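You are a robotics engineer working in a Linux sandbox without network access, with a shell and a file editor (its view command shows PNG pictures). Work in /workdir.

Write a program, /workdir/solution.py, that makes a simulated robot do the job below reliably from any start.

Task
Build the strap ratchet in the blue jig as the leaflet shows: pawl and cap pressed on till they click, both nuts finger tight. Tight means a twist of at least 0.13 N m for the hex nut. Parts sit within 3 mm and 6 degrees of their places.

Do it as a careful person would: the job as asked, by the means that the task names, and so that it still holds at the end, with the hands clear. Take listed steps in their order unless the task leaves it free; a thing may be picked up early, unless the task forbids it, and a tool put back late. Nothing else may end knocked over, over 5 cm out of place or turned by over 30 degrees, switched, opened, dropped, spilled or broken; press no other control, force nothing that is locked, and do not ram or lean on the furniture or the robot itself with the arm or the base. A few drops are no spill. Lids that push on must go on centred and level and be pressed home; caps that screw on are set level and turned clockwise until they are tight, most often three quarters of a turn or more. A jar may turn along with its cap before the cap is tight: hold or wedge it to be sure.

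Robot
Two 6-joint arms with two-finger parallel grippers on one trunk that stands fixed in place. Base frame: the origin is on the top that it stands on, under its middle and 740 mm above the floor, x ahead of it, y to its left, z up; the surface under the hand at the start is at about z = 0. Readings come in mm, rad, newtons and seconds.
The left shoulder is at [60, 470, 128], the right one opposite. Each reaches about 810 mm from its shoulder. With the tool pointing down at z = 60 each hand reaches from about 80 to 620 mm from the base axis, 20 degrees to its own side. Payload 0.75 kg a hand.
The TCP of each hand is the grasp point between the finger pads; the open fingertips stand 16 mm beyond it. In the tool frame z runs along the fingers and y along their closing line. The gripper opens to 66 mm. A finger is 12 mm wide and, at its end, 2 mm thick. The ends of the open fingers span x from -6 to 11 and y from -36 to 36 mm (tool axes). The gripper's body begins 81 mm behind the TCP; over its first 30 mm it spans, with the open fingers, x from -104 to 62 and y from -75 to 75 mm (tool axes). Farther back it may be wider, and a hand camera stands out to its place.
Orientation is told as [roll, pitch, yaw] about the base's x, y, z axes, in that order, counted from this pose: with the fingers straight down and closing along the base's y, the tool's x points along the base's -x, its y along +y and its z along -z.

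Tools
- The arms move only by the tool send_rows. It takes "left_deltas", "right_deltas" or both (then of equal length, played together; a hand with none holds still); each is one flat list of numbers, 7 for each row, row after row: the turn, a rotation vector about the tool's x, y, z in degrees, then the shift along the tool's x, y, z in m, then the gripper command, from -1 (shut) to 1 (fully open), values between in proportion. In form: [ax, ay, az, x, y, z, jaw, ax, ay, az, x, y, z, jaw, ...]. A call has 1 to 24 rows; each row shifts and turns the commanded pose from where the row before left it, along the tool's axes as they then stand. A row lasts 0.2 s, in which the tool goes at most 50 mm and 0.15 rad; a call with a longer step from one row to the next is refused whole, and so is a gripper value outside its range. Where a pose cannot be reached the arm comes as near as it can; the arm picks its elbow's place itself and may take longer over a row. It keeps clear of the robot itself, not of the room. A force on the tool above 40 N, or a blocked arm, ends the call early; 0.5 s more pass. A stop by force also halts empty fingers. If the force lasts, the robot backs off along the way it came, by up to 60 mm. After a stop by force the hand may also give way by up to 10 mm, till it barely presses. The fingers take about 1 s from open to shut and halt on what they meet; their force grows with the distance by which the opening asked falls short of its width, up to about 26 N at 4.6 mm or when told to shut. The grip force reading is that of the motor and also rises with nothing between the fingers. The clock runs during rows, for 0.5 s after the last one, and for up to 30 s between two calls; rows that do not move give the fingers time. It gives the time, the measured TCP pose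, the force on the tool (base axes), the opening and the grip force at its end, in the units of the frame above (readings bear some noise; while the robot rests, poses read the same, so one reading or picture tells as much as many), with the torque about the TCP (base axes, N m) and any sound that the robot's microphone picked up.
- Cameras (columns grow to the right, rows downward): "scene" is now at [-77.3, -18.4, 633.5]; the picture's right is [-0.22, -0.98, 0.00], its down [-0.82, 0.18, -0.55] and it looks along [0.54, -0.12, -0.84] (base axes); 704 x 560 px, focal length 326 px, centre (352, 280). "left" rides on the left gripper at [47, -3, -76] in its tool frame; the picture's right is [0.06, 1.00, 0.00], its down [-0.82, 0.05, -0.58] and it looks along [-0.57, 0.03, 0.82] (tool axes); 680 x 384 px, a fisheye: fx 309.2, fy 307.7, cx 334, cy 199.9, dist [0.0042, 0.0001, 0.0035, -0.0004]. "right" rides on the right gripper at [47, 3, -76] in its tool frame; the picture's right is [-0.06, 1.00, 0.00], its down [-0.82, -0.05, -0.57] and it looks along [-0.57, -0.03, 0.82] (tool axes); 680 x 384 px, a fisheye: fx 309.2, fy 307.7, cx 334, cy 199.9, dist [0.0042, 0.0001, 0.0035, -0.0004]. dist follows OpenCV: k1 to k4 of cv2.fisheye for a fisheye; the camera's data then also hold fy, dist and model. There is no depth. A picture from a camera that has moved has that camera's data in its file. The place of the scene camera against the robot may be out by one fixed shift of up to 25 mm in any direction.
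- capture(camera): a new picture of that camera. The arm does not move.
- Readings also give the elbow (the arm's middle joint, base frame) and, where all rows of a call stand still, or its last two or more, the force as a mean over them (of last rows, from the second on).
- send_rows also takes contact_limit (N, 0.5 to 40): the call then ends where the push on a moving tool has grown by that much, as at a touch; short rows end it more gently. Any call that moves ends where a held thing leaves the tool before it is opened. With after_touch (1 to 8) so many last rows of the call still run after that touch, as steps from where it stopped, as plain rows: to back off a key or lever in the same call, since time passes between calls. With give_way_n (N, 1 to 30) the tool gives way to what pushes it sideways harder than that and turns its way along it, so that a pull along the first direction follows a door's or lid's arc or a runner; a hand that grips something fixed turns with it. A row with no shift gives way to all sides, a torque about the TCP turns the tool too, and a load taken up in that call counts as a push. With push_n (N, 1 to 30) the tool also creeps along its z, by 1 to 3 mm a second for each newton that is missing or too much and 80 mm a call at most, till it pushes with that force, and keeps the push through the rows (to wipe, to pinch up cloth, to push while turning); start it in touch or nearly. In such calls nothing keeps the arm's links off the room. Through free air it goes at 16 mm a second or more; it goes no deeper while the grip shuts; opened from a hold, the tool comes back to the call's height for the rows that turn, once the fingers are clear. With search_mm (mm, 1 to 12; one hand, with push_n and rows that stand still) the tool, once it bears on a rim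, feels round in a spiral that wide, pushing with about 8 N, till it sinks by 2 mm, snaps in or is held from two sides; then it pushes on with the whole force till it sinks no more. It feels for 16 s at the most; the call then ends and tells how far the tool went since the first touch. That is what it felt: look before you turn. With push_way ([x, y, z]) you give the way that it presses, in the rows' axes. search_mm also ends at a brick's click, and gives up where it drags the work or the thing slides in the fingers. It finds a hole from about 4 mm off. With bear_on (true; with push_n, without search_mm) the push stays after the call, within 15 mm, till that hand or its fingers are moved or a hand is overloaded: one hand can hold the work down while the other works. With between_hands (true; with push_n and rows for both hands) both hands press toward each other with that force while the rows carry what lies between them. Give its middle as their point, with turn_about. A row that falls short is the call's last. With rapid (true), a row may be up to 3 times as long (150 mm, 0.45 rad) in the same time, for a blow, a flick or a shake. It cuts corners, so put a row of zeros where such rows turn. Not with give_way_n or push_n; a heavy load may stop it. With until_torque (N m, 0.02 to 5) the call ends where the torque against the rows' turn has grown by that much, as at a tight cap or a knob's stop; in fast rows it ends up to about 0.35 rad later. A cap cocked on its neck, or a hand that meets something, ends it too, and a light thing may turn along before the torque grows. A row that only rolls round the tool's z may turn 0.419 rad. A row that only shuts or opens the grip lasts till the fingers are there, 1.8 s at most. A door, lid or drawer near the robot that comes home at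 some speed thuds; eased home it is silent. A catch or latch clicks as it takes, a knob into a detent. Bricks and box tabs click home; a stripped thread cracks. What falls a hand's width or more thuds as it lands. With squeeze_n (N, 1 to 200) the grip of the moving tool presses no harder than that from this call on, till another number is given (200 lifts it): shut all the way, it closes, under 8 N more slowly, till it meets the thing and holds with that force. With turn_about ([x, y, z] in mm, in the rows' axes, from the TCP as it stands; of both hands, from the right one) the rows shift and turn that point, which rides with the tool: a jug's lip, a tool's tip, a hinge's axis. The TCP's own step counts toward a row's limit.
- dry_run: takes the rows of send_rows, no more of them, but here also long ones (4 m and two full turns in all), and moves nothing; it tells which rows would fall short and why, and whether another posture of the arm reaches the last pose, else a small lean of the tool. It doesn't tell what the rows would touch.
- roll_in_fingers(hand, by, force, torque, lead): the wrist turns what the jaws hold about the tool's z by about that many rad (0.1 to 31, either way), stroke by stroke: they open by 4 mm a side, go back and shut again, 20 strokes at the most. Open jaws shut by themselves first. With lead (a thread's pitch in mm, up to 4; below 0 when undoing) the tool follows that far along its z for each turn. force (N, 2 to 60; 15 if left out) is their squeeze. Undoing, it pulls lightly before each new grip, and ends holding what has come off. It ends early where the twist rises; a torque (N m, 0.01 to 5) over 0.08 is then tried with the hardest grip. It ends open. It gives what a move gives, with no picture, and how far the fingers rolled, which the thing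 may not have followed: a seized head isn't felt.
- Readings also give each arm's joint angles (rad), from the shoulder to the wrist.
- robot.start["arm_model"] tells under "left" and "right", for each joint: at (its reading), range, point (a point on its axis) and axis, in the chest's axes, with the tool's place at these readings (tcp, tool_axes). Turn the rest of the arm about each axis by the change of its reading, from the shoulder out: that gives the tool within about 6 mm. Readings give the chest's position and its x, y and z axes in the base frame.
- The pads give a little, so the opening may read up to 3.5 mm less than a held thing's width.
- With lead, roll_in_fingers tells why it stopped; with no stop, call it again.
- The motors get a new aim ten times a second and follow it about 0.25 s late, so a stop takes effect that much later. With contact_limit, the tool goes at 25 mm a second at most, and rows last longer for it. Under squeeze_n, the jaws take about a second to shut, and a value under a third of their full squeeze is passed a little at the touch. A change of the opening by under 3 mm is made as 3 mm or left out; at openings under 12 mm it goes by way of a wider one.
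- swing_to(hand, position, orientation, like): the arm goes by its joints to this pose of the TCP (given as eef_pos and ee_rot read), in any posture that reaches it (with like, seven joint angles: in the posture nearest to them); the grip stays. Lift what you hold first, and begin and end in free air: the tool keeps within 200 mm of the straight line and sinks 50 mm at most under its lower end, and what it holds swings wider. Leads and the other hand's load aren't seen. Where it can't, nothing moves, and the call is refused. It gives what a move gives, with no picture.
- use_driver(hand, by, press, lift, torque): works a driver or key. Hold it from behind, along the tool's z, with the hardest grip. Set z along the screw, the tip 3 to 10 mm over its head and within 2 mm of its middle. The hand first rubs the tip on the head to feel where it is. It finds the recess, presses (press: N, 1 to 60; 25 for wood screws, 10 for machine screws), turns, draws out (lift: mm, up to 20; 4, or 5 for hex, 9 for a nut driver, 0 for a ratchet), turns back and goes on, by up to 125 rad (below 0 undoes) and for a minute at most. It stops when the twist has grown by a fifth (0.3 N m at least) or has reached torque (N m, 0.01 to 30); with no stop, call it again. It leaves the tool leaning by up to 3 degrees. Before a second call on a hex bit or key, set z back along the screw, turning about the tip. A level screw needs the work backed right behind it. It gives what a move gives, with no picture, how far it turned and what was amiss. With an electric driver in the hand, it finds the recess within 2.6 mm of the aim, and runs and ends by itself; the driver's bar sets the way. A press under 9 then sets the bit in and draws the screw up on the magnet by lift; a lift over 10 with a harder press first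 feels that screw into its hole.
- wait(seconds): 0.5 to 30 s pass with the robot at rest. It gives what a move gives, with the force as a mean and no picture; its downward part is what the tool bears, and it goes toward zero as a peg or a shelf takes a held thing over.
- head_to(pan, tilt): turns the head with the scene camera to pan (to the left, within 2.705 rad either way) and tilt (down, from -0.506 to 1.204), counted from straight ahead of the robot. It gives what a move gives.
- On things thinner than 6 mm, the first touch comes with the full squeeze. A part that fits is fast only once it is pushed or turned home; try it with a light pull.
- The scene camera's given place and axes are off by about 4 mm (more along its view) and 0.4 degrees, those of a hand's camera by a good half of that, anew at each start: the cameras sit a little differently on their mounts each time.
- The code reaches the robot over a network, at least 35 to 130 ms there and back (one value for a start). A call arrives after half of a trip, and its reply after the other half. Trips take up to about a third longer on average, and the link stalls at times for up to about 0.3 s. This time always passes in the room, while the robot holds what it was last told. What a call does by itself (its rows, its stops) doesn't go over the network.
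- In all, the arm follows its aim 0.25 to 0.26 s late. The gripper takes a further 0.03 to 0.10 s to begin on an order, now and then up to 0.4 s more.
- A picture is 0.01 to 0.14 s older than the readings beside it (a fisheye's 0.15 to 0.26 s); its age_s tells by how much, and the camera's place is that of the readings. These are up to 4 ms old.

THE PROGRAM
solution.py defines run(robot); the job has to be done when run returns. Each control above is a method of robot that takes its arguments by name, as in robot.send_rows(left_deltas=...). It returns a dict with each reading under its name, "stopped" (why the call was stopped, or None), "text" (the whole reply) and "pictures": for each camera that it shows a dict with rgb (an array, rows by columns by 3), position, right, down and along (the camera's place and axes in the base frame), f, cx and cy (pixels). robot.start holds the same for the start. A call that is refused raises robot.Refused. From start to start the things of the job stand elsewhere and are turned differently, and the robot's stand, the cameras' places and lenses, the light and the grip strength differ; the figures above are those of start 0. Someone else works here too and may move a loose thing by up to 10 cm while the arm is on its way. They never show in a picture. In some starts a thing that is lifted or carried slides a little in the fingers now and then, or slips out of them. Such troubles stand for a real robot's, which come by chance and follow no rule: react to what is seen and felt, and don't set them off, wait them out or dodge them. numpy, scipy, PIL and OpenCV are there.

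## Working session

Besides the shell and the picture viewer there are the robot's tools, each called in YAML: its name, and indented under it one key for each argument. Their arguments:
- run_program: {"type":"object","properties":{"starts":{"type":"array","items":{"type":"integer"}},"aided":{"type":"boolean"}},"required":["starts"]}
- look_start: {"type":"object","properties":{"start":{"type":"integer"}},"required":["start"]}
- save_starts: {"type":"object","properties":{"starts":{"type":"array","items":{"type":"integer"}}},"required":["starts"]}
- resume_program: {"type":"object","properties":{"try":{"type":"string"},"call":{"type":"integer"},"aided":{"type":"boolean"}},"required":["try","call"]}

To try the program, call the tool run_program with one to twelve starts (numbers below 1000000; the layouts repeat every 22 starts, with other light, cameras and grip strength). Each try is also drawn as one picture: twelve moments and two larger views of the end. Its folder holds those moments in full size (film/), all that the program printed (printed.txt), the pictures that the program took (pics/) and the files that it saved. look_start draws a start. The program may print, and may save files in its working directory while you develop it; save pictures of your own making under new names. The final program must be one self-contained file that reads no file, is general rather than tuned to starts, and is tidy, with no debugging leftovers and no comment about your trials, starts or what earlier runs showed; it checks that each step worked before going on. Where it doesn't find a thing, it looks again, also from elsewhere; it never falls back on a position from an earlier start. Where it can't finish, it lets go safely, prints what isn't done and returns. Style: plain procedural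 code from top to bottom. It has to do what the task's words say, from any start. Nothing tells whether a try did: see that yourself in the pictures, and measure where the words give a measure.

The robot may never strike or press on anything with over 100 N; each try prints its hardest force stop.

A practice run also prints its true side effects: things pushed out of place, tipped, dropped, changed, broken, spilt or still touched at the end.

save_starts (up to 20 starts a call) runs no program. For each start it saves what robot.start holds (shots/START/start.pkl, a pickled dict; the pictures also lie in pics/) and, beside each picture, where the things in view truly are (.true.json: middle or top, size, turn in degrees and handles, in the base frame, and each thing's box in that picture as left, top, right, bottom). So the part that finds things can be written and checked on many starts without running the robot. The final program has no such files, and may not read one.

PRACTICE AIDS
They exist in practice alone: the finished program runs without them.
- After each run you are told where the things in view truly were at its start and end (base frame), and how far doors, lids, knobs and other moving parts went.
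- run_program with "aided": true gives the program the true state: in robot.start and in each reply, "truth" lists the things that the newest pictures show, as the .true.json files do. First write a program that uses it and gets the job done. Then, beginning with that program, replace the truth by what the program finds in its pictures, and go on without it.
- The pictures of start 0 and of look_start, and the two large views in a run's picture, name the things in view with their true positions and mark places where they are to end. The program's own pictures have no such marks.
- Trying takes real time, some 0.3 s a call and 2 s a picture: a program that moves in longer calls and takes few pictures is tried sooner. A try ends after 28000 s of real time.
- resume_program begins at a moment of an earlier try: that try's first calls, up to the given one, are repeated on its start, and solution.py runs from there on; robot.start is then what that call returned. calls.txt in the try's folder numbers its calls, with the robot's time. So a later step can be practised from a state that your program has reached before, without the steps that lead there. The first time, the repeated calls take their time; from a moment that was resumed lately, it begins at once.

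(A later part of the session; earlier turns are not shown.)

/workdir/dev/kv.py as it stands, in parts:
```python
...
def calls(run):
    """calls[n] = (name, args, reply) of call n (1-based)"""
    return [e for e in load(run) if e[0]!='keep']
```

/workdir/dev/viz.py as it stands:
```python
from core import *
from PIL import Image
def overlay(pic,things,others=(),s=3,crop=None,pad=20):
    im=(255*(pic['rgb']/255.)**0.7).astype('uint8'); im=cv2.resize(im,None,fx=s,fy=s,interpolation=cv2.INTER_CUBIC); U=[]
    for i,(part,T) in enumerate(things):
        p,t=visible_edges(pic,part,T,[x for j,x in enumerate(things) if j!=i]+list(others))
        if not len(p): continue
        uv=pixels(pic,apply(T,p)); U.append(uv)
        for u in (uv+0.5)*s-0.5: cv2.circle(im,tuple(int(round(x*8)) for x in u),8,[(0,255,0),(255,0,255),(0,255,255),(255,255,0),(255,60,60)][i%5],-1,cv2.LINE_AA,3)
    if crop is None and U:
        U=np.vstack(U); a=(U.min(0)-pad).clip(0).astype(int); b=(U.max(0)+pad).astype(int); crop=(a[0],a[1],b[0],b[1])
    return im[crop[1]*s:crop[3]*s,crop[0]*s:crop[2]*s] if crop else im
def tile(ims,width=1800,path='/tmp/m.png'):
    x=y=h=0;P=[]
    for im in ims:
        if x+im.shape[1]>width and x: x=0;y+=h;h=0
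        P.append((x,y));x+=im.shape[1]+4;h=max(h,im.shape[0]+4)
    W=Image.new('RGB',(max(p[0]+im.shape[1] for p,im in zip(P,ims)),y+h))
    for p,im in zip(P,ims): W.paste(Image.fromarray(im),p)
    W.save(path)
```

```bash
cd /workdir && cat src/g_hand.py src/i_run.py src/z_dev.py
```

```text
# ---------------------------------------------------------------- taking and setting down

def held_pose(arm):
    return tool(arm) @ arm.grasp


def see_part(picture, part):
    """Measures a loose part anew, from near. Returns whether it is there."""
    things, eye, middle, T = standing(part), picture["eye"][:3, 3], part.shape["middle"], part.pose
    for reach in (40, 10):
        guesses = [about(apply(T, middle), a * Z) @ T for a in (0, -0.07, 0.07)]
        for _, U in search(picture, part.shape, guesses, reach, things)[:1]:
            ray, turned = apply(U, middle) - eye, flat(0, 0, 0, yaw_of(U @ inv(T))) @ T
            T = moved(turned, eye + ray * (middle_of(part) - eye)[2] / ray[2] - apply(turned, middle))
    T, found = fit_resting(picture, part.name, T, things)
    say("seen", part.name, "found %.2f tilt %.0f" % (found, 57.3 * tilt_of(T)), six(inv(part.pose) @ T) * DEG); keep("seen " + part.name, picture, T=T, name=part.name)  #D
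    if found > 0.5:
        part.pose = T
    return found > 0.5


def see_around(picture, part):
    """Measures anew what stands next to the part."""
    for other in cell.loose:
        if other is not part and clearance(apply(part.pose, [GRASPS[part.name][0]]), [(other.shape, other.pose)], 60) < 60:
            T, found = fit_part(picture, other.name, other.pose, standing(other))
            if found > 0.7 and tilt_of(other.pose) < 0.01:
                other.pose = levelled(T)
    for k, (stand, T) in enumerate(cell.stands):
        T, _, found = measure(picture, stand, T, spread([3, 3, 2], [0.002, 0.002, 0.01]), standing(), (8, 5, 2))
        if found > 0.6:
            cell.stands[k] = stand, levelled(T)


def see_held(arm, picture):
    """Measures how the part sits in the fingers, where it may have turned or slid down. Returns whether it shows."""
    part, point, others = arm.held.shape, np.array(GRASPS[arm.held.name][0]), [(cell.assembly, cell.jig)]
    T, pads = held_pose(arm), tool(arm) @ pose((PAD_X, 0, 10))
    near, wide = (restate(spread(*doubt), inv(T) @ pads) for doubt in (([1.5, 0.7, 1.5], [0.02, 0.05, 0.04]),
                                                                       ([3, 1, 3], [0.08, 0.15, 0.15])))
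    best = measure(picture, part, T, near, others, (8, 5, 3, 2))
    drops = np.arange(-9, part["corners"][:, 2].max() - apply(inv(T), pads[:3, 3])[2] + 8, 3)
    spins = np.arange(-9, 10) * 0.1 if len(LOOKS[arm.held.name][3]) > 1 else ()
    for count in range(4):
        last, U = best, best[0]
        guesses = [pads @ pose((x, 0, z), b * Y) @ inv(pads) @ U
                   for x, z in ((0, 0), (0, -4), (0, 4), (-3, 0), (3, 0)) for b in np.arange(-3, 4) * 0.1]
        guesses += [U @ pose(-drop * Z) for drop in drops] + [U @ about(point, a * Z) for a in spins]
        if count == 1 and best[2] < 0.55:
            guesses = [pads @ pose(turn=b * Y) @ inv(pads) @ T @ pose(-drop * Z)
                       for drop in drops for b in np.arange(-8, 9) * 0.1]
        fits = [measure(picture, part, guess, wide, others, (8, 5, 3, 2))
                for _, guess in search(picture, part, guesses, 6 * (count > 0), others)[:8]]
        best = max(fits + [last], key=lambda fit: fit[2] + (0.06 - 0.04 * (count > 0)) * (fit is last))
        if best is last and (count or best[2] > 0.55):
            break
    say("  held found %.2f" % best[2], six(inv(pads) @ best[0] @ inv(T) @ pads) * DEG, "w", arm.opening, "rounds", count); keep("hand " + arm.held.name, picture, T=best[0], name=arm.held.name, was=T)  #D
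    if best[2] > 0.45:
        arm.grasp = inv(tool(arm)) @ best[0]
    return best[2] > 0.45


def check_hold(arm):
    """Looks whether the part still sits in the fingers much as it did."""
    before = inv(arm.grasp)
    shows = see_held(arm, look(arm))
    slide = apply(arm.grasp @ before, (PAD_X, 0, 10)) - (PAD_X, 0, 10)
    if not shows or size(slide) > 9 or size(turn_of(before @ arm.grasp)[:2]) > 0.3:
        raise Trouble(f"the {arm.held.name} has slid in the fingers")


def home_in(arm, T, point):
    """Steers the tool's `point` down to where it lies at T, or till it bears on something. Returns how far above
    that it stays."""
    for count in range(7):
        off = apply(tool(arm), point) - apply(T, point)
        say("   down", off, "lag %.1f" % lag(arm))  #D
        if off[2] < 1.2 and size(off[:2]) < 0.9 + 0.15 * count or lag(arm) > 7:
            break
        steer(arm, moved(T, max(off[2] - 5, 0) * Z), point)
    return apply(tool(arm), point)[2] - apply(T, point)[2]


def take(arm, part, G):
    """Picks the part up with the grasp G. Returns False where a near look calls for another plan."""
    (point, _, width, _), before = GRASPS[part.name], part.pose
    top = apply(before, part.shape["corners"])[:, 2].max()
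    picture = look_from(arm, raised(arm, before @ G, max((before @ G)[2, 3] + 55, top + 35)))
    cell.spot = middle_of(part)
    if not see_part(picture, part):
        forget(part)
        return False
    see_around(picture, part)
    T, change, arm.jaw = part.pose @ G, six(inv(before @ G) @ part.pose @ G), min(width + 12, OPEN)
    if size(change[:3]) > 15 or size(change[3:]) > 0.15 or room(T, arm.jaw, standing(part) + cell.stands) < 0.5:
        return False
    come_to(arm, moved(T, 4 * Z))
    short, arm.grasp = home_in(arm, T, np.array([PAD_X, 0, 10])), inv(G)
    if short < 4:
        if apply(T, gripper_points(0))[:, 2].min() < 1:
            sink(arm, part.pose, -5, 2.5, 2)
            shift(arm, max(lag(arm) - 1, 0) * Z, rest=0)
        set_jaw(arm, 0)
    forget(part)
    say("closed", arm.opening, "short %.1f" % short)  #D
    if not -4.5 < arm.opening - width < 3.5:
        raise Trouble(f"the fingers missed the {part.name}")
    arm.grasp, arm.held = inv(tool(arm)) @ part.pose, part
    arm.grasp = moved(arm.grasp, -apply(arm.grasp, point)[1] * Y)
    rise(arm, 35)
    check_hold(arm)
    return True


def above(arm, target):
    """How far the held part is above its target."""
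    return held_pose(arm)[2, 3] - target[2, 3]


def lead(arm, target, up):
    """One small move of the held part toward the place `up` above its target."""
    steer(arm, moved(target, up * Z) @ inv(arm.grasp), arm.grasp[:3, 3])
    status(arm, target, "   lead %.0f" % up)  #D


def sink(arm, target, to, step=3.0, firm=3.5):
    """Lowers the held part till it is `to` above its target, or till it bears on something so that the tool stays
    behind by `firm`. Returns whether it got there."""
    free = max(lag(arm), 0)
    while above(arm, target) > to:
        before = above(arm, target)
        depth = min(step, before - to + 2)
        if not shift(arm, -depth * Z, 8):
            return False
        status(arm, target, "   sink")  #D
        if before - above(arm, target) > max(0.6 * depth, depth - 4):
            free = max(lag(arm), 0)
        elif lag(arm) - free > firm:
            return False
    return True


def let_go(arm):
    """Opens the fingers and lifts them clear of the part."""
    part, arm.held = arm.held, None
    part.pose = at_rest(part.name, held_pose(arm))
    cell.spot = middle_of(part)
    shift(arm, max(lag(arm), 0) * Z, rest=0)
    set_jaw(arm, arm.opening + 10)
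    rise(arm, max(apply(part.pose, part.shape["corners"])[:, 2].max() + 30 - tool(arm)[2, 3], 45))
    return part


def hover(arm, T):
    """Carries the held part to a little above T."""
    T = T @ inv(arm.grasp)
    travel(arm, raised(arm, T, T[2, 3] + 30))


def set_down(arm, spot):
    """Stands the held part on the table."""
    hover(arm, moved(spot, 12 * Z))
    if see_held(arm, look(arm)):
        come_to(arm, moved(spot, 12 * Z) @ inv(arm.grasp))
    sink(arm, spot, -8, 4, 2.5)
    cell.loose.append(let_go(arm))


def fetch(name, places, rise):
    """Takes a part of this name with a grasp that suits one of the places, if need be by way of the table.
    Returns the arm and the place."""
    for _ in range(9):
        find_missing()
        part, stops, (arm, G, place) = choose(name, places, rise)
        say("=====", name, "stops", stops, arm.hand, "from", middle_of(part).round(), "tilt %.0f" % (57.3 * tilt_of(part.pose)), "lean %.0f" % (180 - 57.3 * tilt_of(G)), "turn %.0f" % (57.3 * yaw_of(G @ pose(turn=DOWN))), "to", place[:3, 3].round(), joints(arm, place @ G))  #D
        if take(arm, part, G):
            if not stops:
                return arm, place
            set_down(arm, place)
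    raise Trouble(f"the {name} cannot be taken")


def back_off(arm):
    """Gets the hand up and free. What it holds goes back on the table."""
    if not arm.held:
        set_jaw(arm, max(arm.opening + 10, 30))
    rise(arm, max(235 - tool(arm)[2, 3], 1))
    if arm.held:
        arm.held.pose, G = held_pose(arm), inv(arm.grasp)
        spots, dues = free_spots(arm.held, pose() if tilt_of(arm.held.pose) < 1.2 else at_rest(arm.held.name, arm.held.pose))
        spots = spots[np.argsort(dues + effort(arm, spots, G[None], 25)[:, 0])[:60]]
        set_down(arm, next((spot for spot in spots if room(moved(spot @ G, 8 * Z), OPEN, standing() + cell.stands) > 3
                            and passable(arm, spot @ G)), spots[0]))


def run(machine):
    global robot
    robot = machine
    set_up(robot.start)
    try:
        survey()
        checkpoint("survey")  #D
        for name, mate, place, turns, entry in STEPS:
            turn = do_step(name, mate, place, turns, entry)
            cell.built.append((SHAPES[name], flat(*seat(place, mate)[:3, 3], turn)))
            cell.assembly = joined([(JIG, np.eye(4))] + cell.built)
            checkpoint("built%d" % len(cell.built))  #D
        print("The ratchet is built.")
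    except Exception as trouble:
        import traceback; print(traceback.format_exc())  #D
        print(f"Stopped: {trouble}. Not done: " + ", ".join(step[0] for step in STEPS[len(cell.built):]) + ".")
    for arm, action in product(arms.values(), (back_off, park)):
        try:
            action(arm)
        except (Trouble, robot.Refused) as trouble:
            print(f"The {arm.hand} hand may not be clear: {trouble}.")


# ================================================================ DEV ONLY
import pickle as _pk, os as _os, time as _time
np.set_printoptions(precision=2, suppress=True, linewidth=200)
DEG = np.array([1, 1, 1, 57.3, 57.3, 57.3])


class _Log:
    f = None
    def append(s, x):
        s.f = s.f or open("log.pkl", "wb")
        _pk.dump(x, s.f); s.f.flush()


LOG = _Log()


class Logged:
    def __init__(s, r):
        s.r = r; s.start = r.start; s.Refused = r.Refused; s.n = 0; s.truth = r.start.get("truth"); s.clock = r.start["clock"]
        LOG.append(("start", {}, r.start))

    def __getattr__(s, name):
        def call(**k):
            reply = getattr(s.r, name)(**k)
            s.n += 1
            LOG.append((name, k, {a: b for a, b in reply.items() if a != "pictures"}))
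            if reply.get("truth"): s.truth = reply["truth"]
            s.clock = reply.get("clock", s.clock)
            if name != "dry_run" and (reply.get("stopped") or any("reach" in key for key in reply)):
                print("   !!", s.n, name, reply.get("stopped"), [(key, reply[key]) for key in reply if "reach" in key])
            for key in reply:
                if "sound" in key or "hear" in key: print("   SOUND", s.n, key, reply[key])
            return reply
        return call


def say(*a):
    print("[%d %.0fs]" % (robot.n, robot.clock), *a)


def status(arm, target, tag):
    say(tag, six(inv(target) @ held_pose(arm)) * DEG, "pull", (goal(arm)[:3, 3] - tool(arm)[:3, 3]).round(1))


def checkpoint(name):
    _pk.dump(dict(arms=arms, cell=cell, n=robot.n), open("ck_%s.pkl" % name, "wb"))
    say("checkpoint", name)


def restore(path):
    d = _pk.load(open(path, "rb")); arms.update(d["arms"]); cell.__dict__.update(d["cell"].__dict__); robot.n = d["n"]


def keep(tag, picture, **k):
    LOG.append(("keep", tag, dict({a: b for a, b in picture.items() if a not in ("tones", "slopes", "cover", "above")}, n=robot.n,
                                  arms=_pk.loads(_pk.dumps(arms)), **k)))


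final_run = run


def run(real):
    global robot
    import sys
    robot = Logged(real); out = sys.stdout; sys.stdout = open("log.txt", "w", buffering=1); t0 = _time.time()
    try:
        trial()
    except Exception:
        import traceback; print(traceback.format_exc())
    say("end", "wall %.0f cpu %.0f rss %d" % (_time.time() - t0, _time.process_time(), __import__("resource").getrusage(0).ru_maxrss // 1000))
    sys.stdout = out; print(open("log.txt").read()[-130:])
```

```bash
cd /workdir && cat src/h_steps.py; cat trials/t16.py; cat mk.sh lg.sh
```

```text
# ---------------------------------------------------------------- the assembly

# The leaflet's steps: the part, the earlier step whose part it goes on (None: the jig), its place on that, the turns
# that are as good, and how far above its place it first meets its seat.
STEPS = (
    ("spool", None, flat(0, 0, 14, 0), HALF_TURNS, 9.5),
    ("lower handle arm", 0, flat(0, 0, 24, 0), (0,), 88),
    ("wheel", 0, flat(0, 0, 28, 0), HALF_TURNS, 84),
    ("lower frame plate", 0, flat(0, 0, 32, np.pi), (0,), 80),
    ("grip", 1, flat(115, 0, 28, 0), ANY_TURN, 89),
    ("sleeve", 3, flat(-100, 0, 36, 0), ANY_TURN, 72),
    ("upper frame plate", 3, flat(0, 0, 90, np.pi), (0,), 22),
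    ("wheel", 0, flat(0, 0, 94, 0), HALF_TURNS, 18),
    ("upper handle arm", 1, flat(0, 0, 98, 0), (0,), 19),
    ("cap", 0, flat(0, 0, 103.5, 0), ANY_TURN, 8.5),
    ("pawl", 6, flat(-55, 4, 94, 0), (0,), 10),
    ("nut", 1, flat(115, 0, 102, 0), ANY_TURN, 15),
    ("nut", 3, flat(-100, 0, 94, 0), ANY_TURN, 14),
)
# How far above its place a part may rest before it is pressed or screwed home.
PROUD = {"spool": 3.5, "cap": 4, "pawl": 4.5, "nut": 13.3}
TIP = 0.1
THREAD_PITCH, THREAD_START = 1.75, 13.0


def find_missing():
    """Looks for the parts that are still needed and whose places are not known."""
    names = [step[0] for step in STEPS[len(cell.built):]]
    for part in cell.loose:
        names.remove(part.name)
    if names:
        seek(names, cell.spot)


def seat(place, mate):
    """The place, shifted as the part that it is on has been seen to sit. A plate also turns with the one under it."""
    if mate is None:
        return place
    name, _, planned, _, _ = STEPS[mate]
    off = cell.built[mate][1] @ inv(planned)
    if name == "spool":
        return moved(place, off[:3, 3] * [1, 1, 0])
    return levelled(off) @ place


def see_jig(picture, key, others=()):
    """The jig's pose in this picture: as it shows, and made level about the point `key` in the jig's axes."""
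    T, _, found = measure(picture, cell.assembly, cell.jig, restate(spread(1.5, 0.005), pose(key)), others, (6, 4, 2))
    J = moved(levelled(T), apply(T, key) - apply(levelled(T), key))
    say("  jig found %.2f" % found, six(inv(cell.jig) @ J) * DEG); keep("jig", picture, T=T, shape=cell.assembly)  #D
    if found < 0.45:
        raise Trouble("the jig is not where it was")
    return T, J


def see_seat(arm, place, mate, entry):
    """Measures the held part and its seat in a new picture. Returns where the part belongs."""
    picture = look(arm)
    if not see_held(arm, picture):
        raise Trouble(f"the {arm.held.name} does not show in the fingers")
    held = [(arm.held.shape, held_pose(arm))]
    jig = see_jig(picture, apply(place, entry * Z), held)[1]
    if mate is not None:
        part, T = cell.built[mate]
        others = held + [(JIG, jig)] + [(other, jig @ U) for other, U in cell.built if U is not T]
        doubt = spread([0.6, 0.6, 0.3], [0.002, 0.002, 0.008])
        fit, covariance, found = measure(picture, part, jig @ T, doubt, others, (4, 2))
        say("  mate found %.2f" % found, six(inv(jig @ T) @ fit) * DEG)  #D
        if found > 0.5:
            cell.built[mate] = part, flat(*(inv(jig) @ fit)[:2, 3], T[2, 3], yaw_of(inv(jig) @ fit))
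    return jig @ seat(place, mate)


def line_up(arm, target, up):
    """Brings the held part to `up` above its target, and right over it."""
    off = six(inv(moved(target, up * Z)) @ held_pose(arm))
    if size(off[:2]) > 4.5 or size(off[3:5]) > 0.025 or not -1.5 < off[2] < 12:
        come_to(arm, moved(target, (up + 3) * Z) @ inv(arm.grasp))
        status(arm, target, "   again")  #D
    for count in range(5):
        off = six(inv(target) @ held_pose(arm))
        if off[2] < up + 1.2 and size(off[:2]) < 0.55 + 0.1 * count and abs(off[5]) < 0.015:
            break
        lead(arm, target, max(up, off[2] - 6))


def enter(arm, target, entry):
    """Lowers the held part past the rim of its seat, feeling round where it bears on it. Returns whether it is in."""
    inside = THREAD_START if arm.held.name == "nut" else entry - 3
    for _ in range(6):
        if above(arm, target) < inside or lag(arm) > 2.5:
            break
        lead(arm, target, above(arm, target) - 2.5)
    for radius in (2.0, 3.2, 0):
        if above(arm, target) < max(entry - 1.2, inside) and sink(arm, target, inside, 2, 2):
            return True
        if radius:
            shift(arm, min(lag(arm) - 3, 1) * Z, rest=0)
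            wiggle(arm, radius)
            status(arm, target, "   wiggle")  #D
    return False


def tip_in(arm, target, entry):
    """Sets the spool's flange into its close socket: aslant, near side first. Returns whether it is in."""
    inward = unit((arm.shoulder - cell.jig[:3, 3]) * [1, 1, 0])
    aslant = about(target[:3, 3], TIP * np.cross(Z, inward)) @ target
    line_up(arm, moved(aslant, -1.5 * inward), entry + 3)
    for _ in range(4):
        if above(arm, target) > entry + 0.7 and lag(arm) < 1.5:
            lead(arm, moved(aslant, -1.5 * inward), max(above(arm, target) - 2, entry - 0.3))
    lead(arm, moved(aslant, 0.6 * inward), entry)
    if not enter(arm, moved(aslant, 0.6 * inward), entry):
        return False
    ends = [joints(arm, T) for T in (goal(arm), about(held_pose(arm)[:3, 3], -TIP * np.cross(Z, inward)) @ goal(arm))]
    return send(arm, [forward(arm, q) for q in np.linspace(*ends, 5)])


def put(arm, place, mate, entry):
    """Lowers the held part onto its seat. Where it catches, it is measured, lifted and tried again a little aside.
    Returns where the part belongs."""
    name = arm.held.name
    inward = unit((arm.shoulder - cell.jig[:3, 3]) * [1, 1, 0])
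    T = moved(cell.jig @ seat(place, mate), (entry + 10) * Z)
    T = about(T[:3, 3], TIP * np.cross(Z, inward) * (name == "spool")) @ T
    hover(arm, T)
    check_hold(arm)
    if name == "nut" and tilt_of(arm.grasp) < np.pi - 0.09:
        raise Trouble("the nut sits askew in the fingers")
    come_to(arm, T @ inv(arm.grasp))
    target = see_seat(arm, place, mate, entry)
    for attempt in range(6):
        aside = moved(target, 1.0 * (attempt > 1) * np.array([np.cos(2.2 * attempt), np.sin(2.2 * attempt), 0]))
        if name == "spool":
            entered = tip_in(arm, aside, entry)
        elif attempt and above(arm, target) < entry - 4 and tilt_of(held_pose(arm)) < 0.08:
            back = about(held_pose(arm)[:3, 3], yaw_of(inv(held_pose(arm)) @ target) * Z)
            move(arm, moved(back @ goal(arm), (lag(arm) - 3) * Z))
            entered = above(arm, target) > PROUD.get(name, 2)
            if entered:
                wiggle(arm, 2.5)
        else:
            line_up(arm, aside, entry + 3)
            entered = enter(arm, aside, entry)
        if entered and name != "nut" and sink(arm, target, 12, 25):
            sink(arm, target, 0.3, 4, 3.5 + attempt)
        target = see_seat(arm, place, mate, max(above(arm, target), 0))
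        status(arm, target, "put %d" % attempt)  #D
        off = inv(target) @ held_pose(arm)
        if off[2, 3] < PROUD.get(name, 2) and tilt_of(off) < 0.12 and (abs(yaw_of(off)) < 0.06 or name != "pawl"):
            return target
    raise Trouble(f"the {name} does not go onto its seat")


def see_built(picture, name, place, entry):
    """The pose in the jig's axes in which the picture shows the part on its seat, home or not; or None."""
    part = SHAPES[name]
    jig = see_jig(picture, place[:3, 3], [(part, cell.jig @ place)])[0]
    turns = np.arange(-8, 9) * 0.12 if name == "pawl" else (0, 0.12, -0.12, 0.35, -0.35)
    guesses = [jig @ place @ pose(z * Z, a * Z) for z in np.arange(0, entry + 2, 3.0) for a in turns]
    guesses = [jig @ place] + [T for _, T in search(picture, part, guesses, 8, [(cell.assembly, jig)])[:3]]
    doubt = spread([1.2, 1.2, 2], [0.01, 0.01, 0.08])
    fits = [measure(picture, part, T, doubt, [(cell.assembly, jig)], (6, 4, 2)) for T in guesses]
    T, _, found = max(fits, key=lambda fit: fit[2] + 0.05 * (fit is fits[0]))
    say("built", name, np.array([fit[2] for fit in fits]), six(inv(jig @ place) @ T) * DEG); keep("built " + name, picture, T=T, name=name)  #D
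    say("   paint", paint_shows(picture, name, T, [(cell.assembly, jig)]))  #D
    return levelled(inv(jig) @ T) if found > 0.58 and paint_shows(picture, name, T, [(cell.assembly, jig)]) else None


def press_home(arm, post, top):
    """Presses on the point `top` with the shut fingertips, harder and harder, till it clicks."""
    point = np.array([PAD_X, 0, TIP_Z])
    T, arm.jaw = moved(post, top - apply(post, point)), 0
    set_jaw(arm, 0, rest=0)
    come_to(arm, moved(T, 6 * Z))
    home_in(arm, moved(T, 1.5 * Z), point)
    for force in (12, 19, 26, 30):
        if "snap" not in cell.sounds:
            down = [float(value) for value in -goal(arm)[2, :3]]
            take_in(robot.send_rows(**rows_for(arm, arm.aim, [arm.aim] * 7), push_n=force, push_way=down))
            arm.unsure = True
            say("  push", force, apply(tool(arm), point) - top, arm.force, cell.sounds)  #D
    rise(arm, 70)


def roll(arm, by, down=0.0, step=0.3, axis=0.0, **options):
    """Turns the tool clockwise, as seen from above, and lowers it meanwhile. Returns whether it got there."""
    start, shares = goal(arm), np.linspace(0, 1, int(abs(by) / step) + 2)[1:]
    return send(arm, [moved(start, -down * k * Z) @ about(axis * X, by * k * Z) for k in shares], **options)


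def see_nut(arm, nut, seat_height):
    """The pose of the nut on its stud, turned as nearly like the tool as its six sides allow. Far down the thread it
    hardly shows against the steel under it, but it cannot have come off."""
    picture, yaw = look(arm), yaw_of(tool(arm) @ pose(turn=DOWN))
    doubt = spread([1, 1, 1.5], [0.02, 0.02, 0.15])
    fits = [measure(picture, SHAPES["nut"], flat(*nut[:3, 3] + z * Z, yaw + a), doubt, [(cell.assembly, cell.jig)],
                    (7, 5, 3, 2)) for z in (0, 2) for a in (0, 0.35, -0.35)]
    T, _, found = max(fits, key=lambda fit: fit[2])
    say("   nut %.2f" % found, T[:3, 3] - nut[:3, 3], "to tool", apply(inv(tool(arm)) @ T, 6 * Z), "yaw %.0f" % (57.3 * wrap(yaw_of(T) - yaw, np.pi / 3))); keep("nut", picture, T=T, name="nut")  #D
    if found < 0.45 and nut[2, 3] > seat_height + 8:
        raise Trouble("the nut is not on its stud")
    T = T if found > 0.45 else nut
    cell.threaded = inv(cell.jig) @ T if T[2, 3] < seat_height + 8 else None
    return flat(*T[:3, 3], yaw + wrap(yaw_of(T) - yaw, np.pi / 3))


def grip_nut(arm, nut, pad):
    """Shuts the open fingers on the nut's flats, with the nut's axis `pad` beside the tool's."""
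    T, point = nut @ grasp_pose((0, 0, 7), 5, 0, 0, pad), np.array([pad, 0, TIP_Z])
    off = six(inv(T) @ tool(arm))
    if size(off[:2]) > 6 or size(off[3:5]) > 0.04 or not -6 < off[2] < 3:
        come_to(arm, moved(T, 3 * Z))
    elif abs(off[5]) > 0.05:
        roll(arm, -off[5], rest=1)
    home_in(arm, moved(T, 0.5 * Z), point)
    set_jaw(arm, 0, rest=0)
    if abs(arm.opening - 18) > 2.5:
        raise Trouble("the fingers missed the nut")


def twist(arm):
    return cell.reply[arm.hand + "_wrist_torque"][2]


def stroke(arm, nut, seat_height):
    """Turns the gripped nut as far as the wrist goes, opens the fingers and turns them back. Returns the nut's new
    pose, and whether it has run freely."""
    by, before = 2.6 - joints(arm, arm.aim)[5], joints(arm, arm.told)[5]
    end = max(nut[2, 3] - by * THREAD_PITCH / (2 * np.pi), seat_height)
    free = roll(arm, by, np.clip(apply(tool(arm), TIP_Z * Z)[2] - end - 5.5, 0, 2), until_torque=0.15)
    turned = joints(arm, arm.told)[5] - before
    nut = moved(levelled(nut), -turned * THREAD_PITCH / (2 * np.pi) * Z) @ pose(turn=-turned * Z)
    say("  stroke", free, "q5 %.2f" % joints(arm, arm.told)[5], "w", arm.opening, "tq", twist(arm), "height %.1f" % (nut[2, 3] - seat_height), "tips %.1f" % (apply(tool(arm), TIP_Z * Z) - nut[:3, 3])[2], "lag %.1f" % lag(arm))  #D
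    arm.held, arm.jaw = None, 32
    shift(arm, max(lag(arm) + 5, 0) * Z, rest=3)
    roll(arm, -np.pi / 3 * np.floor((joints(arm, arm.aim)[5] + (2.7 if free else 0.5)) / (np.pi / 3)), step=0.41)
    return see_nut(arm, nut, seat_height), free


def tighten(arm, nut):
    """Turns the seated nut in small steps till the twist has grown well over what is asked, and opens the fingers.
    Returns whether it did grow so."""
    roll(arm, 0.1)
    friction, twists = twist(arm), [0]
    grip_nut(arm, nut, PAD_X)
    while len(twists) < 22 and min(twists[-2:]) < 0.26:
        roll(arm, 0.025 if twists[-1] > 0.08 else 0.06, axis=PAD_X)
        twists.append(twist(arm) - friction)
    say("  tighten friction", friction, np.array(twists), "w", arm.opening)  #D
    set_jaw(arm, 32)
    return min(twists[-2:]) >= 0.26


def screw_on(arm, nut, seat_height):
    """Runs the nut down its stud, stroke by stroke, and tightens it. Returns its pose."""
    if arm.held:
        shift(arm, (lag(arm) - 2) * Z)
    else:
        arm.jaw, nut = 32, see_nut(arm, nut, seat_height)
        grip_nut(arm, nut, 0)
    for _ in range(16):
        nut, free = stroke(arm, nut, seat_height)
        if not free and nut[2, 3] < seat_height + 4:
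            if tighten(arm, nut):
                rise(arm, 45)
                return nut
            nut = see_nut(arm, nut, seat_height)
        grip_nut(arm, nut, 0)
    raise Trouble("the nut does not get tight")


def check_built(arm, picture, name, place, turns, entry):
    """The pose, in the jig's axes, of the part where it is seen to sit on its seat; else None."""
    T = see_built(picture, name, place, entry)
    if T is None:
        picture = look_at(apply(cell.jig @ place, SHAPES[name]["middle"]), 190, arm) or picture
        T = see_built(picture, name, place, entry)
    if T is None:
        return cell.threaded
    off = inv(place) @ T
    if off[2, 3] < PROUD.get(name, 2) + 0.5 and (len(turns) > 2 or abs(wrap(yaw_of(off), 2 * np.pi / len(turns))) < 0.08):
        return T
    say("MISPLACED", name)  #D
    cell.loose.append(SimpleNamespace(name=name, shape=SHAPES[name], pose=cell.jig @ T))
    return None


def do_step(name, mate, place, turns, entry):
    """Works at a step of the leaflet till the part is seen to sit in its place, and is fast where it has to be.
    Returns its turn there."""
    post, troubled, cell.threaded = None, False, None
    for _ in range(14):
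        try:
            for each in arms.values() if troubled else ():
                post = None if each.held else post
                back_off(each)
            troubled = False
            if post is None:
                seated = cell.jig @ seat(place, mate)
                arm, chosen = fetch(name, [seated @ pose(turn=a * Z) for a in turns], entry + 22)
                post, cell.sounds = chosen @ inv(arm.grasp), ""
                checkpoint("held%d" % len(cell.built))  #D
                target = put(arm, place @ inv(seated) @ chosen, mate, entry)
                post = target @ inv(arm.grasp)
                if name == "nut":
                    return yaw_of(inv(cell.jig) @ screw_on(arm, held_pose(arm), target[2, 3]))
                let_go(arm)
                set_jaw(arm, OPEN, rest=0)
                picture = look(arm)
            else:
                top = apply(cell.jig @ place, SHAPES[name]["corners"])[:, 2].max()
                picture = look_from(arm, raised(arm, post, max(post[2, 3] + 45, top + 35)))
            T = check_built(arm, picture, name, seat(place, mate), turns, entry)
            if T is None:
                post = None
            elif name == "nut":
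                return yaw_of(inv(cell.jig) @ screw_on(arm, cell.jig @ T, (cell.jig @ place)[2, 3]))
            elif name in ("cap", "pawl") and "snap" not in cell.sounds:
                press_home(arm, post, apply(cell.jig @ T, 13 * Z))
            else:
                return yaw_of(T)
        except Trouble as trouble:
            say("TROUBLE", trouble)  #D
            troubled = True
    raise Trouble(f"the {name} does not get into its place")


def survey():
    """Learns the arms' offsets and finds everything on the table."""
    for arm in arms.values():
        park(arm)
    overview()
    pictures = []
    for arm in arms.values():
        use(arm)
        pictures += calibrate(arm)
    cell.furniture[-1] = LEAFLET, moved(cell.furniture[-1][1], (cell.jig - cell.jig_guess)[:3, 3] * [1, 1, 0])
    for picture in pictures:
        arm = arms[picture["hand"]]
        picture.update(eye=forward(arm, picture["joints"] + arm.offsets) @ arm.mount, cover=fingers(inv(arm.mount), OPEN))
    list_views(pictures[0])
    seek([step[0] for step in STEPS], pictures=pictures)


def trial():
    final_run(robot)
#!/bin/bash
# usage: mk.sh trialfile  -> dev build
cd /workdir/src; cat [a-y]_*.py > /workdir/dev/core.py; cat [a-y]_*.py z_dev.py "$1" > /workdir/solution.py; python3 -c "import ast;ast.parse(open('/workdir/solution.py').read())"
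#!/usr/bin/env python3
import sys,re,glob
run=sys.argv[1]; a=int(sys.argv[2]) if len(sys.argv)>2 else 0; b=int(sys.argv[3]) if len(sys.argv)>3 else 10**9; pat=sys.argv[4] if len(sys.argv)>4 else '.'
cap=int(sys.argv[5]) if len(sys.argv)>5 else 60
n=0;out=[]
for l in open(f'/workdir/runs/{run}/log.txt'):
    m=re.match(r'\[(\d+) ',l)
    if m: n=int(m.group(1))
    l=re.sub(r'np.float64\(([^)]*)\)',r'\1',l.rstrip()); l=re.sub(' +',' ',l).replace('[ ','['); l=re.sub(r'^\[(\d+) \d+s\]',r'\1',l); l=re.sub(r'(\d\.\d)\d(?=[ \]])',r'\1',l) if re.search('lead|sink|down|put|wig',l) else l
    if a<=n<=b and re.search(pat,l): out.append(l[:160])
print('\n'.join(out[:cap])+('\n... %d more'%(len(out)-cap) if len(out)>cap else ''))
```

```bash
cd /workdir && ls runs | tail -12; ./lg.sh 041_start32 200 400 '.' 90
```

```text
040_start6
040_start7
040_start8
040_start9
041_start22
041_start24
041_start25
041_start29
041_start30
041_start32
041_start33
041_start37
200 lead 85 [0.1 -0.1 84.6 -0.5 -1.1 0.1 ] pull [1.9 1.2 3.5]
201 sink [0.4 0.2 60.9 -0.5 -1.0 0.0] pull [1.6 1.5 2.3]
202 sink [0.5 0.5 37.0 -0.5 -1.0 -0.0] pull [1.5 1.6 1.2]
203 sink [0.1 0.7 11.7 -0.5 -1.1 -0.1 ] pull [1.4 1.2 1.4]
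204 sink [0.5 0.1 8.2 -0.5 -1.1 -0.1] pull [2. 1.6 0.9]
205 sink [0.8 0.3 3.1 -0.5 -1.1 -0.1] pull [1.9 1.9 2. ]
206 sink [0.1 0.9 -0.3 -0.4 -1.0 -0.1] pull [1.4 1.2 1.6]
207 held found 0.78 [0.09 -0.02 -0.19 -0.12 -0.23 -0.07] w 11.0 rounds 0
207 jig found 0.94 [0.07 -0.02 0.56 0. 0. 0.1 ]
207 mate found 1.00 [-0.05 0.28 0. 0.04 -0.02 -0.14]
207 put 0 [0.1 0.6 0.3 -0.2 -0.8 -0.1 ] pull [1.4 1.2 1.6]
212 jig found 0.89 [-0.01 -0.22 0.69 0. 0. 0.05]
212 built lower handle arm [0.96 0.96 0.97 0.96] [-0. 0.46 0.01 0.26 0.03 0.15]
212 paint 0.8861563967946947
212 checkpoint built2
212 ===== wheel stops 0 right from [298. -288. 24.] tilt 0 lean -0 turn -13 to [299. -50. 31.] [1.06 0.75 1.2 0. 1.2 -0.29]
214 seen wheel found 0.95 tilt 0 [-1.41 -0.48 0.64 -0. 0. -0.35]
215 down [0.1 0.2 5.8] lag 0.2
216 down [-0.1 -0.3 1.0] lag 0.5
217 closed 46.0 short 1.1
219 held found 0.87 [0.12 -0.02 0.14 -0. 0.31 -0.56] w 46.0 rounds 0
219 checkpoint held2
221 held found 0.80 [0.29 0.06 4.86 0.04 0.16 -1.33] w 45.8 rounds 1
223 held found 0.78 [0.02 0.02 -0.07 -0.02 -0.1 0.02] w 45.8 rounds 0
223 jig found 0.87 [-0.32 -0.11 0.32 0. 0. 0.14]
223 mate found 0.68 [0.13 -0.1 -0.01 0.05 -0.01 0.04]
224 lead 87 [-0.4 0.7 88.0 -0.0 0.4 -0.1] pull [1.7 1. 2.1]
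225 lead 87 [-0.4 0.5 85.5 0.1 0.7 -0.1] pull [2.2 1.4 3.6]
226 lead 87 [-0.1 0.3 84.7 0.1 0.7 -0.1] pull [2.5 1.6 4.3]
227 lead 82 [-0.0 0.2 80.8 0.3 1.1 -0.1] pull [2.6 1.5 5.7]
228 sink [0.9 -0.6 59.8 0.0 0.8 -0.0] pull [1.9 0.7 1.7]
229 sink [0.5 -0.7 34.4 0.0 0.7 -0.1] pull [1.8 1.1 2.2]
230 sink [0.4 -0.6 10.4 -0.0 0.6 0.1 ] pull [1.9 1.3 1.7]
231 sink [0.5 -0.7 6.6 -0.0 0.7 0.2] pull [1.9 1.1 1.5]
232 sink [0.6 -0.5 3.1 -0.0 0.8 0.2 ] pull [2.1 0.9 1. ]
233 sink [0.5 -0.6 0.5 -0.0 0.7 0.1] pull [1.9 1. -0.4]
234 sink [0.6 -0.6 0.4 -0.0 0.7 0.1] pull [1.9 0.9 -2.5]
235 sink [0.7 -0.6 0.2 -0.1 0.7 0.1] pull [1.9 0.9 -4.5]
236 held found 0.80 [0.1 0.01 -0.42 -0.05 -0.2 -0.1 ] w 45.8 rounds 0
236 jig found 0.71 [-0.63 0.1 0.18 0. 0. 0.33]
236 mate found 0.79 [-0.26 0.12 -0.14 -0.05 0.02 -0.18]
236 put 0 [0.0 -0.3 0.8 -0.1 0.5 0.1 ] pull [1.9 0.9 -4.5]
241 jig found 0.87 [-0.79 -0.01 0.17 0. 0. 0.21]
241 built wheel [0.88 0.86 0.88 0.87] [0.38 -0.02 1.55 0.02 0.22 0.34]
241 paint 0.6020618556701031
241 checkpoint built3
241 ===== lower frame plate stops 0 left from [290. 258. 60.] tilt 0 lean 20 turn 180 to [299. -49. 35.] [-1.06 0.73 1.12 -0.2 0.99 0.6 ]
245 seen lower frame plate found 0.91 tilt 0 [-0.31 0.43 -0.01 -0. 0. 0.18]
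246 down [2.9 -0.3 7.8] lag 1.9
247 down [0.7 -0.9 3.1] lag 2.2
248 down [-1.3 0.1 -0.6] lag 1.5
249 down [-0.7 0.3 -0.9] lag 1.1
250 closed 33.6 short -1.0
252 held found 1.00 [-0.15 0.06 -0.48 -0.01 -0.01 0.39] w 33.6 rounds 0
252 checkpoint held3
254 held found 0.99 [-0.03 0.01 0. 0.07 -0.09 0.04] w 33.6 rounds 0
256 held found 0.99 [0.02 -0.01 -0.03 -0.03 -0.02 -0.04] w 33.6 rounds 0
256 jig found 0.92 [-0.11 -0.18 -0.05 0. 0. -0.09]
256 mate found 0.00 [0. 0. 0. 0. -0. -0.]
257 lead 83 [-0.1 -0.3 78.1 0.8 -1.1 -0.0] pull [-2. 0. 5.7]
258 lead 76 [1.1 0.2 69.1 1.3 -2.1 0.0] pull [-1.9 -0.7 8.1]
259 sink [0.6 -0.1 48.9 1.3 -2. 0.0] pull [-2.2 -0.3 3.3]
260 sink [0.9 -0.2 23.9 1.2 -1.8 0.1] pull [-2.1 -0.7 3.4]
261 sink [0.8 -0.0 10.4 1.2 -1.8 0.0] pull [-2.1 -0.6 3. ]
262 sink [0.8 0.0 6.2 1.2 -1.8 0.0] pull [-2. -0.6 3.2]
263 sink [0.8 0.0 2.8 1.2 -1.8 0.0] pull [-2. -0.7 2.6]
264 sink [0.6 0.0 0.3 1.2 -1.7 -0.0] pull [-2. -0.6 1.1]
265 sink [0.3 -0.2 0.3 1.1 -1.6 -0.0] pull [-2.2 -0.3 -1. ]
266 sink [-0.0 -0.4 0.1 1.1 -1.4 0.0] pull [-2.4 -0.1 -2.8]
267 held found 1.00 [0.06 0.03 -0.09 0.02 -1.23 -0.27] w 33.6 rounds 0
267 jig found 0.84 [0.44 0.4 -0.01 0. 0. 0.07]
267 mate found 0.78 [0.19 0.32 -0.07 0.03 -0.01 0.23]
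267 put 0 [-0.1 0.3 0.6 1.2 -0.2 0.1] pull [-2.4 -0.1 -2.8]
272 jig found 0.88 [0.24 0.18 0.35 0. 0. 0.03]
272 built lower frame plate [0.94 0.93 0.94 0.94] [-0.74 -0.26 -0.19 -0.27 -0.17 0.64]
272 paint 0.4367387521749938
272 checkpoint built4
276 ===== grip stops 1 right from [366. -190. 14.] tilt 90 lean 57 turn 180 to [195. -175. 0.] [1.11 0.96 1.19 0.06 1.99 0.06]
281 seen grip found 1.00 tilt 90 [-0.62 -0.5 -0.5 0.2 -0. 0. ]
282 down [-0.3 -0.4 6.1] lag 0.1
283 down [-0.8 0.6 1.2] lag 0.3
284 down [0.6 -0.0 0.4] lag 0.7
285 closed 26.2 short 0.4
287 held found 0.89 [0.7 0.01 -1.1 0.1 0.09 0.09] w 26.2 rounds 0
 !! 288 send_rows None [('right hand out of reach, approached as far as the arm can', 'row 21 (row 21: joint 5 at its end (1 is at the shoulder); short by 3.0 m
288 TROUBLE the right arm was stopped on its way
 !! 291 send_rows None [('right hand out of reach, approached as far as the arm can', 'row 2 (row 2: joint 5 at its end (1 is at the shoulder); short by 10.0 mm
291 TROUBLE the right arm was stopped on its way
 !! 294 send_rows None [('right hand out of reach, approached as far as the arm can', 'row 2 (row 2: joint 5 at its end (1 is at the shoulder); short by 9.0 mm 
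294 TROUBLE the right arm was stopped on its way
... 32 more
```

```bash
cd /workdir && ./lg.sh 041_start32 294 400 '.' 90 | cut -c1-150 | tail -14; cat dev/kv.py; cat > /tmp/a.py <<'E'
import sys; sys.path.insert(0,'/workdir/dev')
from kv import *
import numpy as np
np.set_printoptions(precision=2,suppress=True,linewidth=200)
c=calls('041_start32')
for n in range(285,296):
    name,k,r=c[n]
    print(n,name,np.array(r.get('right_joint angles',[])),np.array(r.get('right_eef_pos',[])),[ (k2,r[k2]) for k2 in r if 'reach' in k2])
print(c[0][2]['arm_model']['right']['range'])
E
python3 /tmp/a.py
```

```text
 !! 334 send_rows None [('right hand out of reach, approached as far as the arm can', 'row 4 (row 4: joint 5 at its end (1 is at the shoulder); short 
334 TROUBLE the right arm was stopped on its way
 !! 339 send_rows None [('right hand out of reach, approached as far as the arm can', 'row 5 (row 5: joint 5 at its end (1 is at the shoulder); short 
339 TROUBLE the right arm was stopped on its way
Traceback (most recent call last):
 File "solution.py", line 1927, in run
 turn = do_step(name, mate, place, turns, entry)
 File "solution.py", line 1899, in do_step
 raise Trouble(f"the {name} does not get into its place")
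<run_path>.Trouble: the grip does not get into its place
Stopped: the grip does not get into its place. Not done: grip, sleeve, upper frame plate, wheel, upper handle arm, cap, pawl, nut, nut.
 !! 343 send_rows None [('right hand out of reach, approached as far as the arm can', 'row 3 (row 3: joint 5 at its end (1 is at the shoulder); short 
The right hand may not be clear: the right arm was stopped on its way.
345 end wall 624 cpu 81 rss 227
import sys,pickle,glob
sys.path.insert(0,'/workdir/dev')
import core
from core import *
import viz
np.set_printoptions(precision=2,suppress=True,linewidth=200)
DEG=np.array([1,1,1,57.3,57.3,57.3])
def rundir(n): return (glob.glob(f'/workdir/runs/{n}') or sorted(glob.glob(f'/workdir/runs/{n}*')))[-1]
def load(run):
    f=open(rundir(run)+'/log.pkl','rb'); L=[]
    while True:
        try: L.append(pickle.load(f))
        except Exception: break
    return L[0] if isinstance(L[0],list) else L
def keeps(run):
    L=load(run); out=[]
    for l in L:
        if l[0]=='keep':
            p=dict(l[2]); p['tag']=l[1]
            a=[a for a in p['arms'].values() if size((tool(a)@a.mount)[:3,3]-p['eye'][:3,3])<1]
            p['arm']=a[0] if a else None
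            p['cover']=fingers(inv(a[0].mount),a[0].opening) if a else []
            out.append(p)
    return out
def ov(p,things,s=3,crop=None,pad=20,label=None):
    im=viz.overlay(p,[(a,inv(p['eye'])@T) for a,T in things],p['cover'],s,crop,pad).copy()
    cv2.putText(im,label or f"{p.get('n')} {p.get('tag')}",(3,14),0,0.5,(255,255,0),1); return im
def raw(p,crop=(0,0,680,384),s=2): return ov(p,[],s,crop)
import json
FULL = {"spool": "slotted spool", "wheel": "toothed wheel", "grip": "handle grip", "sleeve": "spacer sleeve", "cap": "spool cap", "pawl": "locking pawl", "nut": "hex nut","board":"ratchet parts board","rest":"plate rest"}
def truth(s,name): return [t for t in json.load(open(f'/workdir/shots/{s%22}/pics/000_scene.true.json'))['things'] if t['name']==FULL.get(name,name)]
def survey(run):
    """scan pictures with the converged calibration"""
    d=pickle.load(open(rundir(run)+'/ck_cal.pkl','rb')); K=[p for p in keeps(run) if p['tag'] in('scan','sight','scene')]
    arms.update(d['arms']); cell.__dict__.update(d['cell'].__dict__); fit_arms(); out=[]
    for p in K:
        if p['tag']=='scene': cell.scene=p; continue
        if p['arm'] is None: continue
        a=arms[p['arm'].hand]; a.told=p['arm'].told; p['eye']=tool(a)@a.mount; p['cover']=fingers(inv(a.mount),66); p['hand']=a.hand; out.append(p)
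    return out
def around(p,P,r=40,s=4):
    u=pixels(p,apply(inv(p['eye']),P)).astype(int); return raw(p,(max(u[0]-r,0),max(u[1]-r,0),u[0]+r,u[1]+r),s)
def sees(p,P):
    c=apply(inv(p['eye']),np.array([P],float)); return in_picture(p,pixels(p,c),15)[0] and not hidden(c,np.zeros(3),p['cover'])[0]

def calls(run):
    """calls[n] = (name, args, reply) of call n (1-based)"""
    return [e for e in load(run) if e[0]!='keep']
285 send_rows [ 0.52  0.28  0.    2.06  0.81  0.69 -1.68] [ 365.7 -188.2   22.2] []
286 send_rows [ 0.52  0.2   0.    2.02  0.72  0.76 -1.56] [ 368.4 -186.9   58.5] []
287 capture [] [] []
288 send_rows [ 1.03  0.47  0.    1.29  0.13  2.19 -0.09] [ 217.3 -167.2  174.1] [('right hand out of reach, approached as far as the arm can', 'row 21 (row 21: joint 5 at its end (1 is at the shoulder); short by 3.0 mm and 0.052 rad)')]
289 send_rows [ 1.03  0.47  0.    1.29  0.13  2.19 -0.09] [ 217.3 -167.1  174.1] []
290 send_rows [ 1.03  0.47  0.    1.28  0.13  2.19 -0.09] [ 217.4 -166.9  174.2] []
291 send_rows [ 1.03  0.47  0.    1.27  0.13  2.19 -0.09] [ 218.9 -164.4  176.8] [('right hand out of reach, approached as far as the arm can', 'row 2 (row 2: joint 5 at its end (1 is at the shoulder); short by 10.0 mm and 0.0 rad)')]
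292 send_rows [ 1.03  0.47  0.    1.27  0.13  2.19 -0.09] [ 218.9 -164.3  177.1] []
293 send_rows [ 1.03  0.47  0.    1.27  0.13  2.19 -0.09] [ 218.9 -164.3  177.3] []
294 send_rows [ 1.03  0.45  0.    1.25  0.13  2.19 -0.09] [ 219.4 -163.4  188.5] [('right hand out of reach, approached as far as the arm can', 'row 2 (row 2: joint 5 at its end (1 is at the shoulder); short by 9.0 mm and 0.0 rad)')]
295 send_rows [ 1.03  0.45  0.    1.25  0.13  2.19 -0.09] [ 219.4 -163.3  188.9] []
[[-3.05433, 3.05433], [-1.81514, 1.22173], [0.0, 0.0], [0.03491, 3.10669], [-3.05433, 3.05433], [-1.8326, 2.19911], [-3.05433, 3.05433]]
```

```bash
cd /workdir && ./lg.sh 041_start25 0 2000 '=====|TROUB|checkpoint built|MISP|!!|closed|Stopped|seen|sweep' 110 | cut -c1-150 | tail -62
```

```text
267 checkpoint built3
267 ===== lower frame plate stops 0 left from [351. 349. 59.] tilt 0 lean -0 turn 180 to [350. 100. 33.] [-0.88 0.59 1.31 0. 1.23 0.69]
269 seen lower frame plate found 0.93 tilt 0 [-2.1 -0.05 -0.76 0. -0. -0.1 ]
272 closed 33.6 short 0.8
292 checkpoint built4
292 ===== grip stops 0 right from [136. -177. 35.] tilt 0 lean 20 turn 75 to [351. -15. 29.] [1. 0.69 1.26 0.03 0.84 -0.08]
297 seen grip found 0.95 tilt 0 [-1.34 0.09 0.84 0. 0. 4.28]
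300 closed 26.6 short 1.0
323 checkpoint built5
323 ===== sleeve stops 0 left from [411. 2. 27.] tilt 0 lean 20 turn 90 to [350. 200. 37.] [-0.76 0.68 1.28 0.01 1.54 0.02]
328 seen sleeve found 0.96 tilt 0 [-1.02 -0.11 0.11 0. 0. -7.98]
328 ===== sleeve stops 0 left from [410. 2. 27.] tilt 0 lean 20 turn 75 to [350. 200. 37.] [-0.76 0.68 1.28 0.01 1.54 0.02]
330 seen sleeve found 0.97 tilt 0 [-0.21 0.01 -0.41 0. -0. 0.01]
333 closed 16.9 short -2.7
358 checkpoint built6
358 ===== upper frame plate stops 0 left from [278. 365. 27.] tilt 0 lean -0 turn 180 to [350. 100. 91.] [-0.85 0.52 1.36 0. 1.26 0.72]
360 seen upper frame plate found 0.97 tilt 0 [-0.13 0.49 0.88 -0. -0. -0.07]
364 closed 36.1 short -0.8
386 checkpoint built7
386 ===== wheel stops 0 right from [388. -197. 21.] tilt 0 lean 30 turn -13 to [350. 100. 95.] [1.05 0.91 0.76 0.17 0.97 -0.35]
391 seen wheel found 0.82 tilt 0 [-3.09 2.14 -0.24 -0. -0. -0.09]
395 closed 46.0 short -1.7
417 checkpoint built8
441 TROUBLE no hand can get at the upper handle arm
454 sweep 3 unseen 0 missing ['upper handle arm']
471 sweep 5 unseen 493 missing [] upper h 0.88
495 TROUBLE no hand can get at the upper handle arm
505 sweep 3 unseen 1 missing ['upper handle arm']
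523 sweep 7 unseen 391 missing [] upper h 0.98
547 TROUBLE no hand can get at the upper handle arm
557 sweep 3 unseen 0 missing ['upper handle arm']
579 sweep 8 unseen 355 missing [] upper h 0.78
603 TROUBLE no hand can get at the upper handle arm
616 sweep 4 unseen 0 missing ['upper handle arm']
628 sweep 5 unseen 538 missing [] upper h 0.93
652 TROUBLE no hand can get at the upper handle arm
668 sweep 3 unseen 1 missing ['upper handle arm']
672 sweep 2 unseen 737 missing [] upper h 0.91
696 TROUBLE no hand can get at the upper handle arm
710 sweep 4 unseen 1 missing ['upper handle arm']
725 sweep 5 unseen 508 missing [] upper h 0.94
749 TROUBLE no hand can get at the upper handle arm
764 sweep 5 unseen 1 missing ['upper handle arm']
826 sweep 21 unseen 145 missing ['upper handle arm']
851 sweep 11 unseen 306 missing [] upper h 0.95
875 TROUBLE no hand can get at the upper handle arm
881 sweep 1 unseen 62 missing [] upper h 0.89
905 TROUBLE no hand can get at the upper handle arm
918 sweep 3 unseen 19 missing [] upper h 0.97
942 TROUBLE no hand can get at the upper handle arm
953 sweep 3 unseen 10 missing [] upper h 0.91
977 TROUBLE no hand can get at the upper handle arm
989 sweep 3 unseen 3 missing ['upper handle arm']
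1037 sweep 18 unseen 189 missing [] upper h 0.80
1061 TROUBLE no hand can get at the upper handle arm
1071 sweep 3 unseen 1 missing ['upper handle arm']
1090 sweep 7 unseen 439 missing [] upper h 0.88
1114 TROUBLE no hand can get at the upper handle arm
1128 sweep 4 unseen 0 missing ['upper handle arm']
1140 sweep 5 unseen 585 missing [] upper h 0.99
1164 TROUBLE no hand can get at the upper handle arm
Stopped: the upper handle arm does not get into its place. Not done: upper handle arm, cap, pawl, nut, nut.
```

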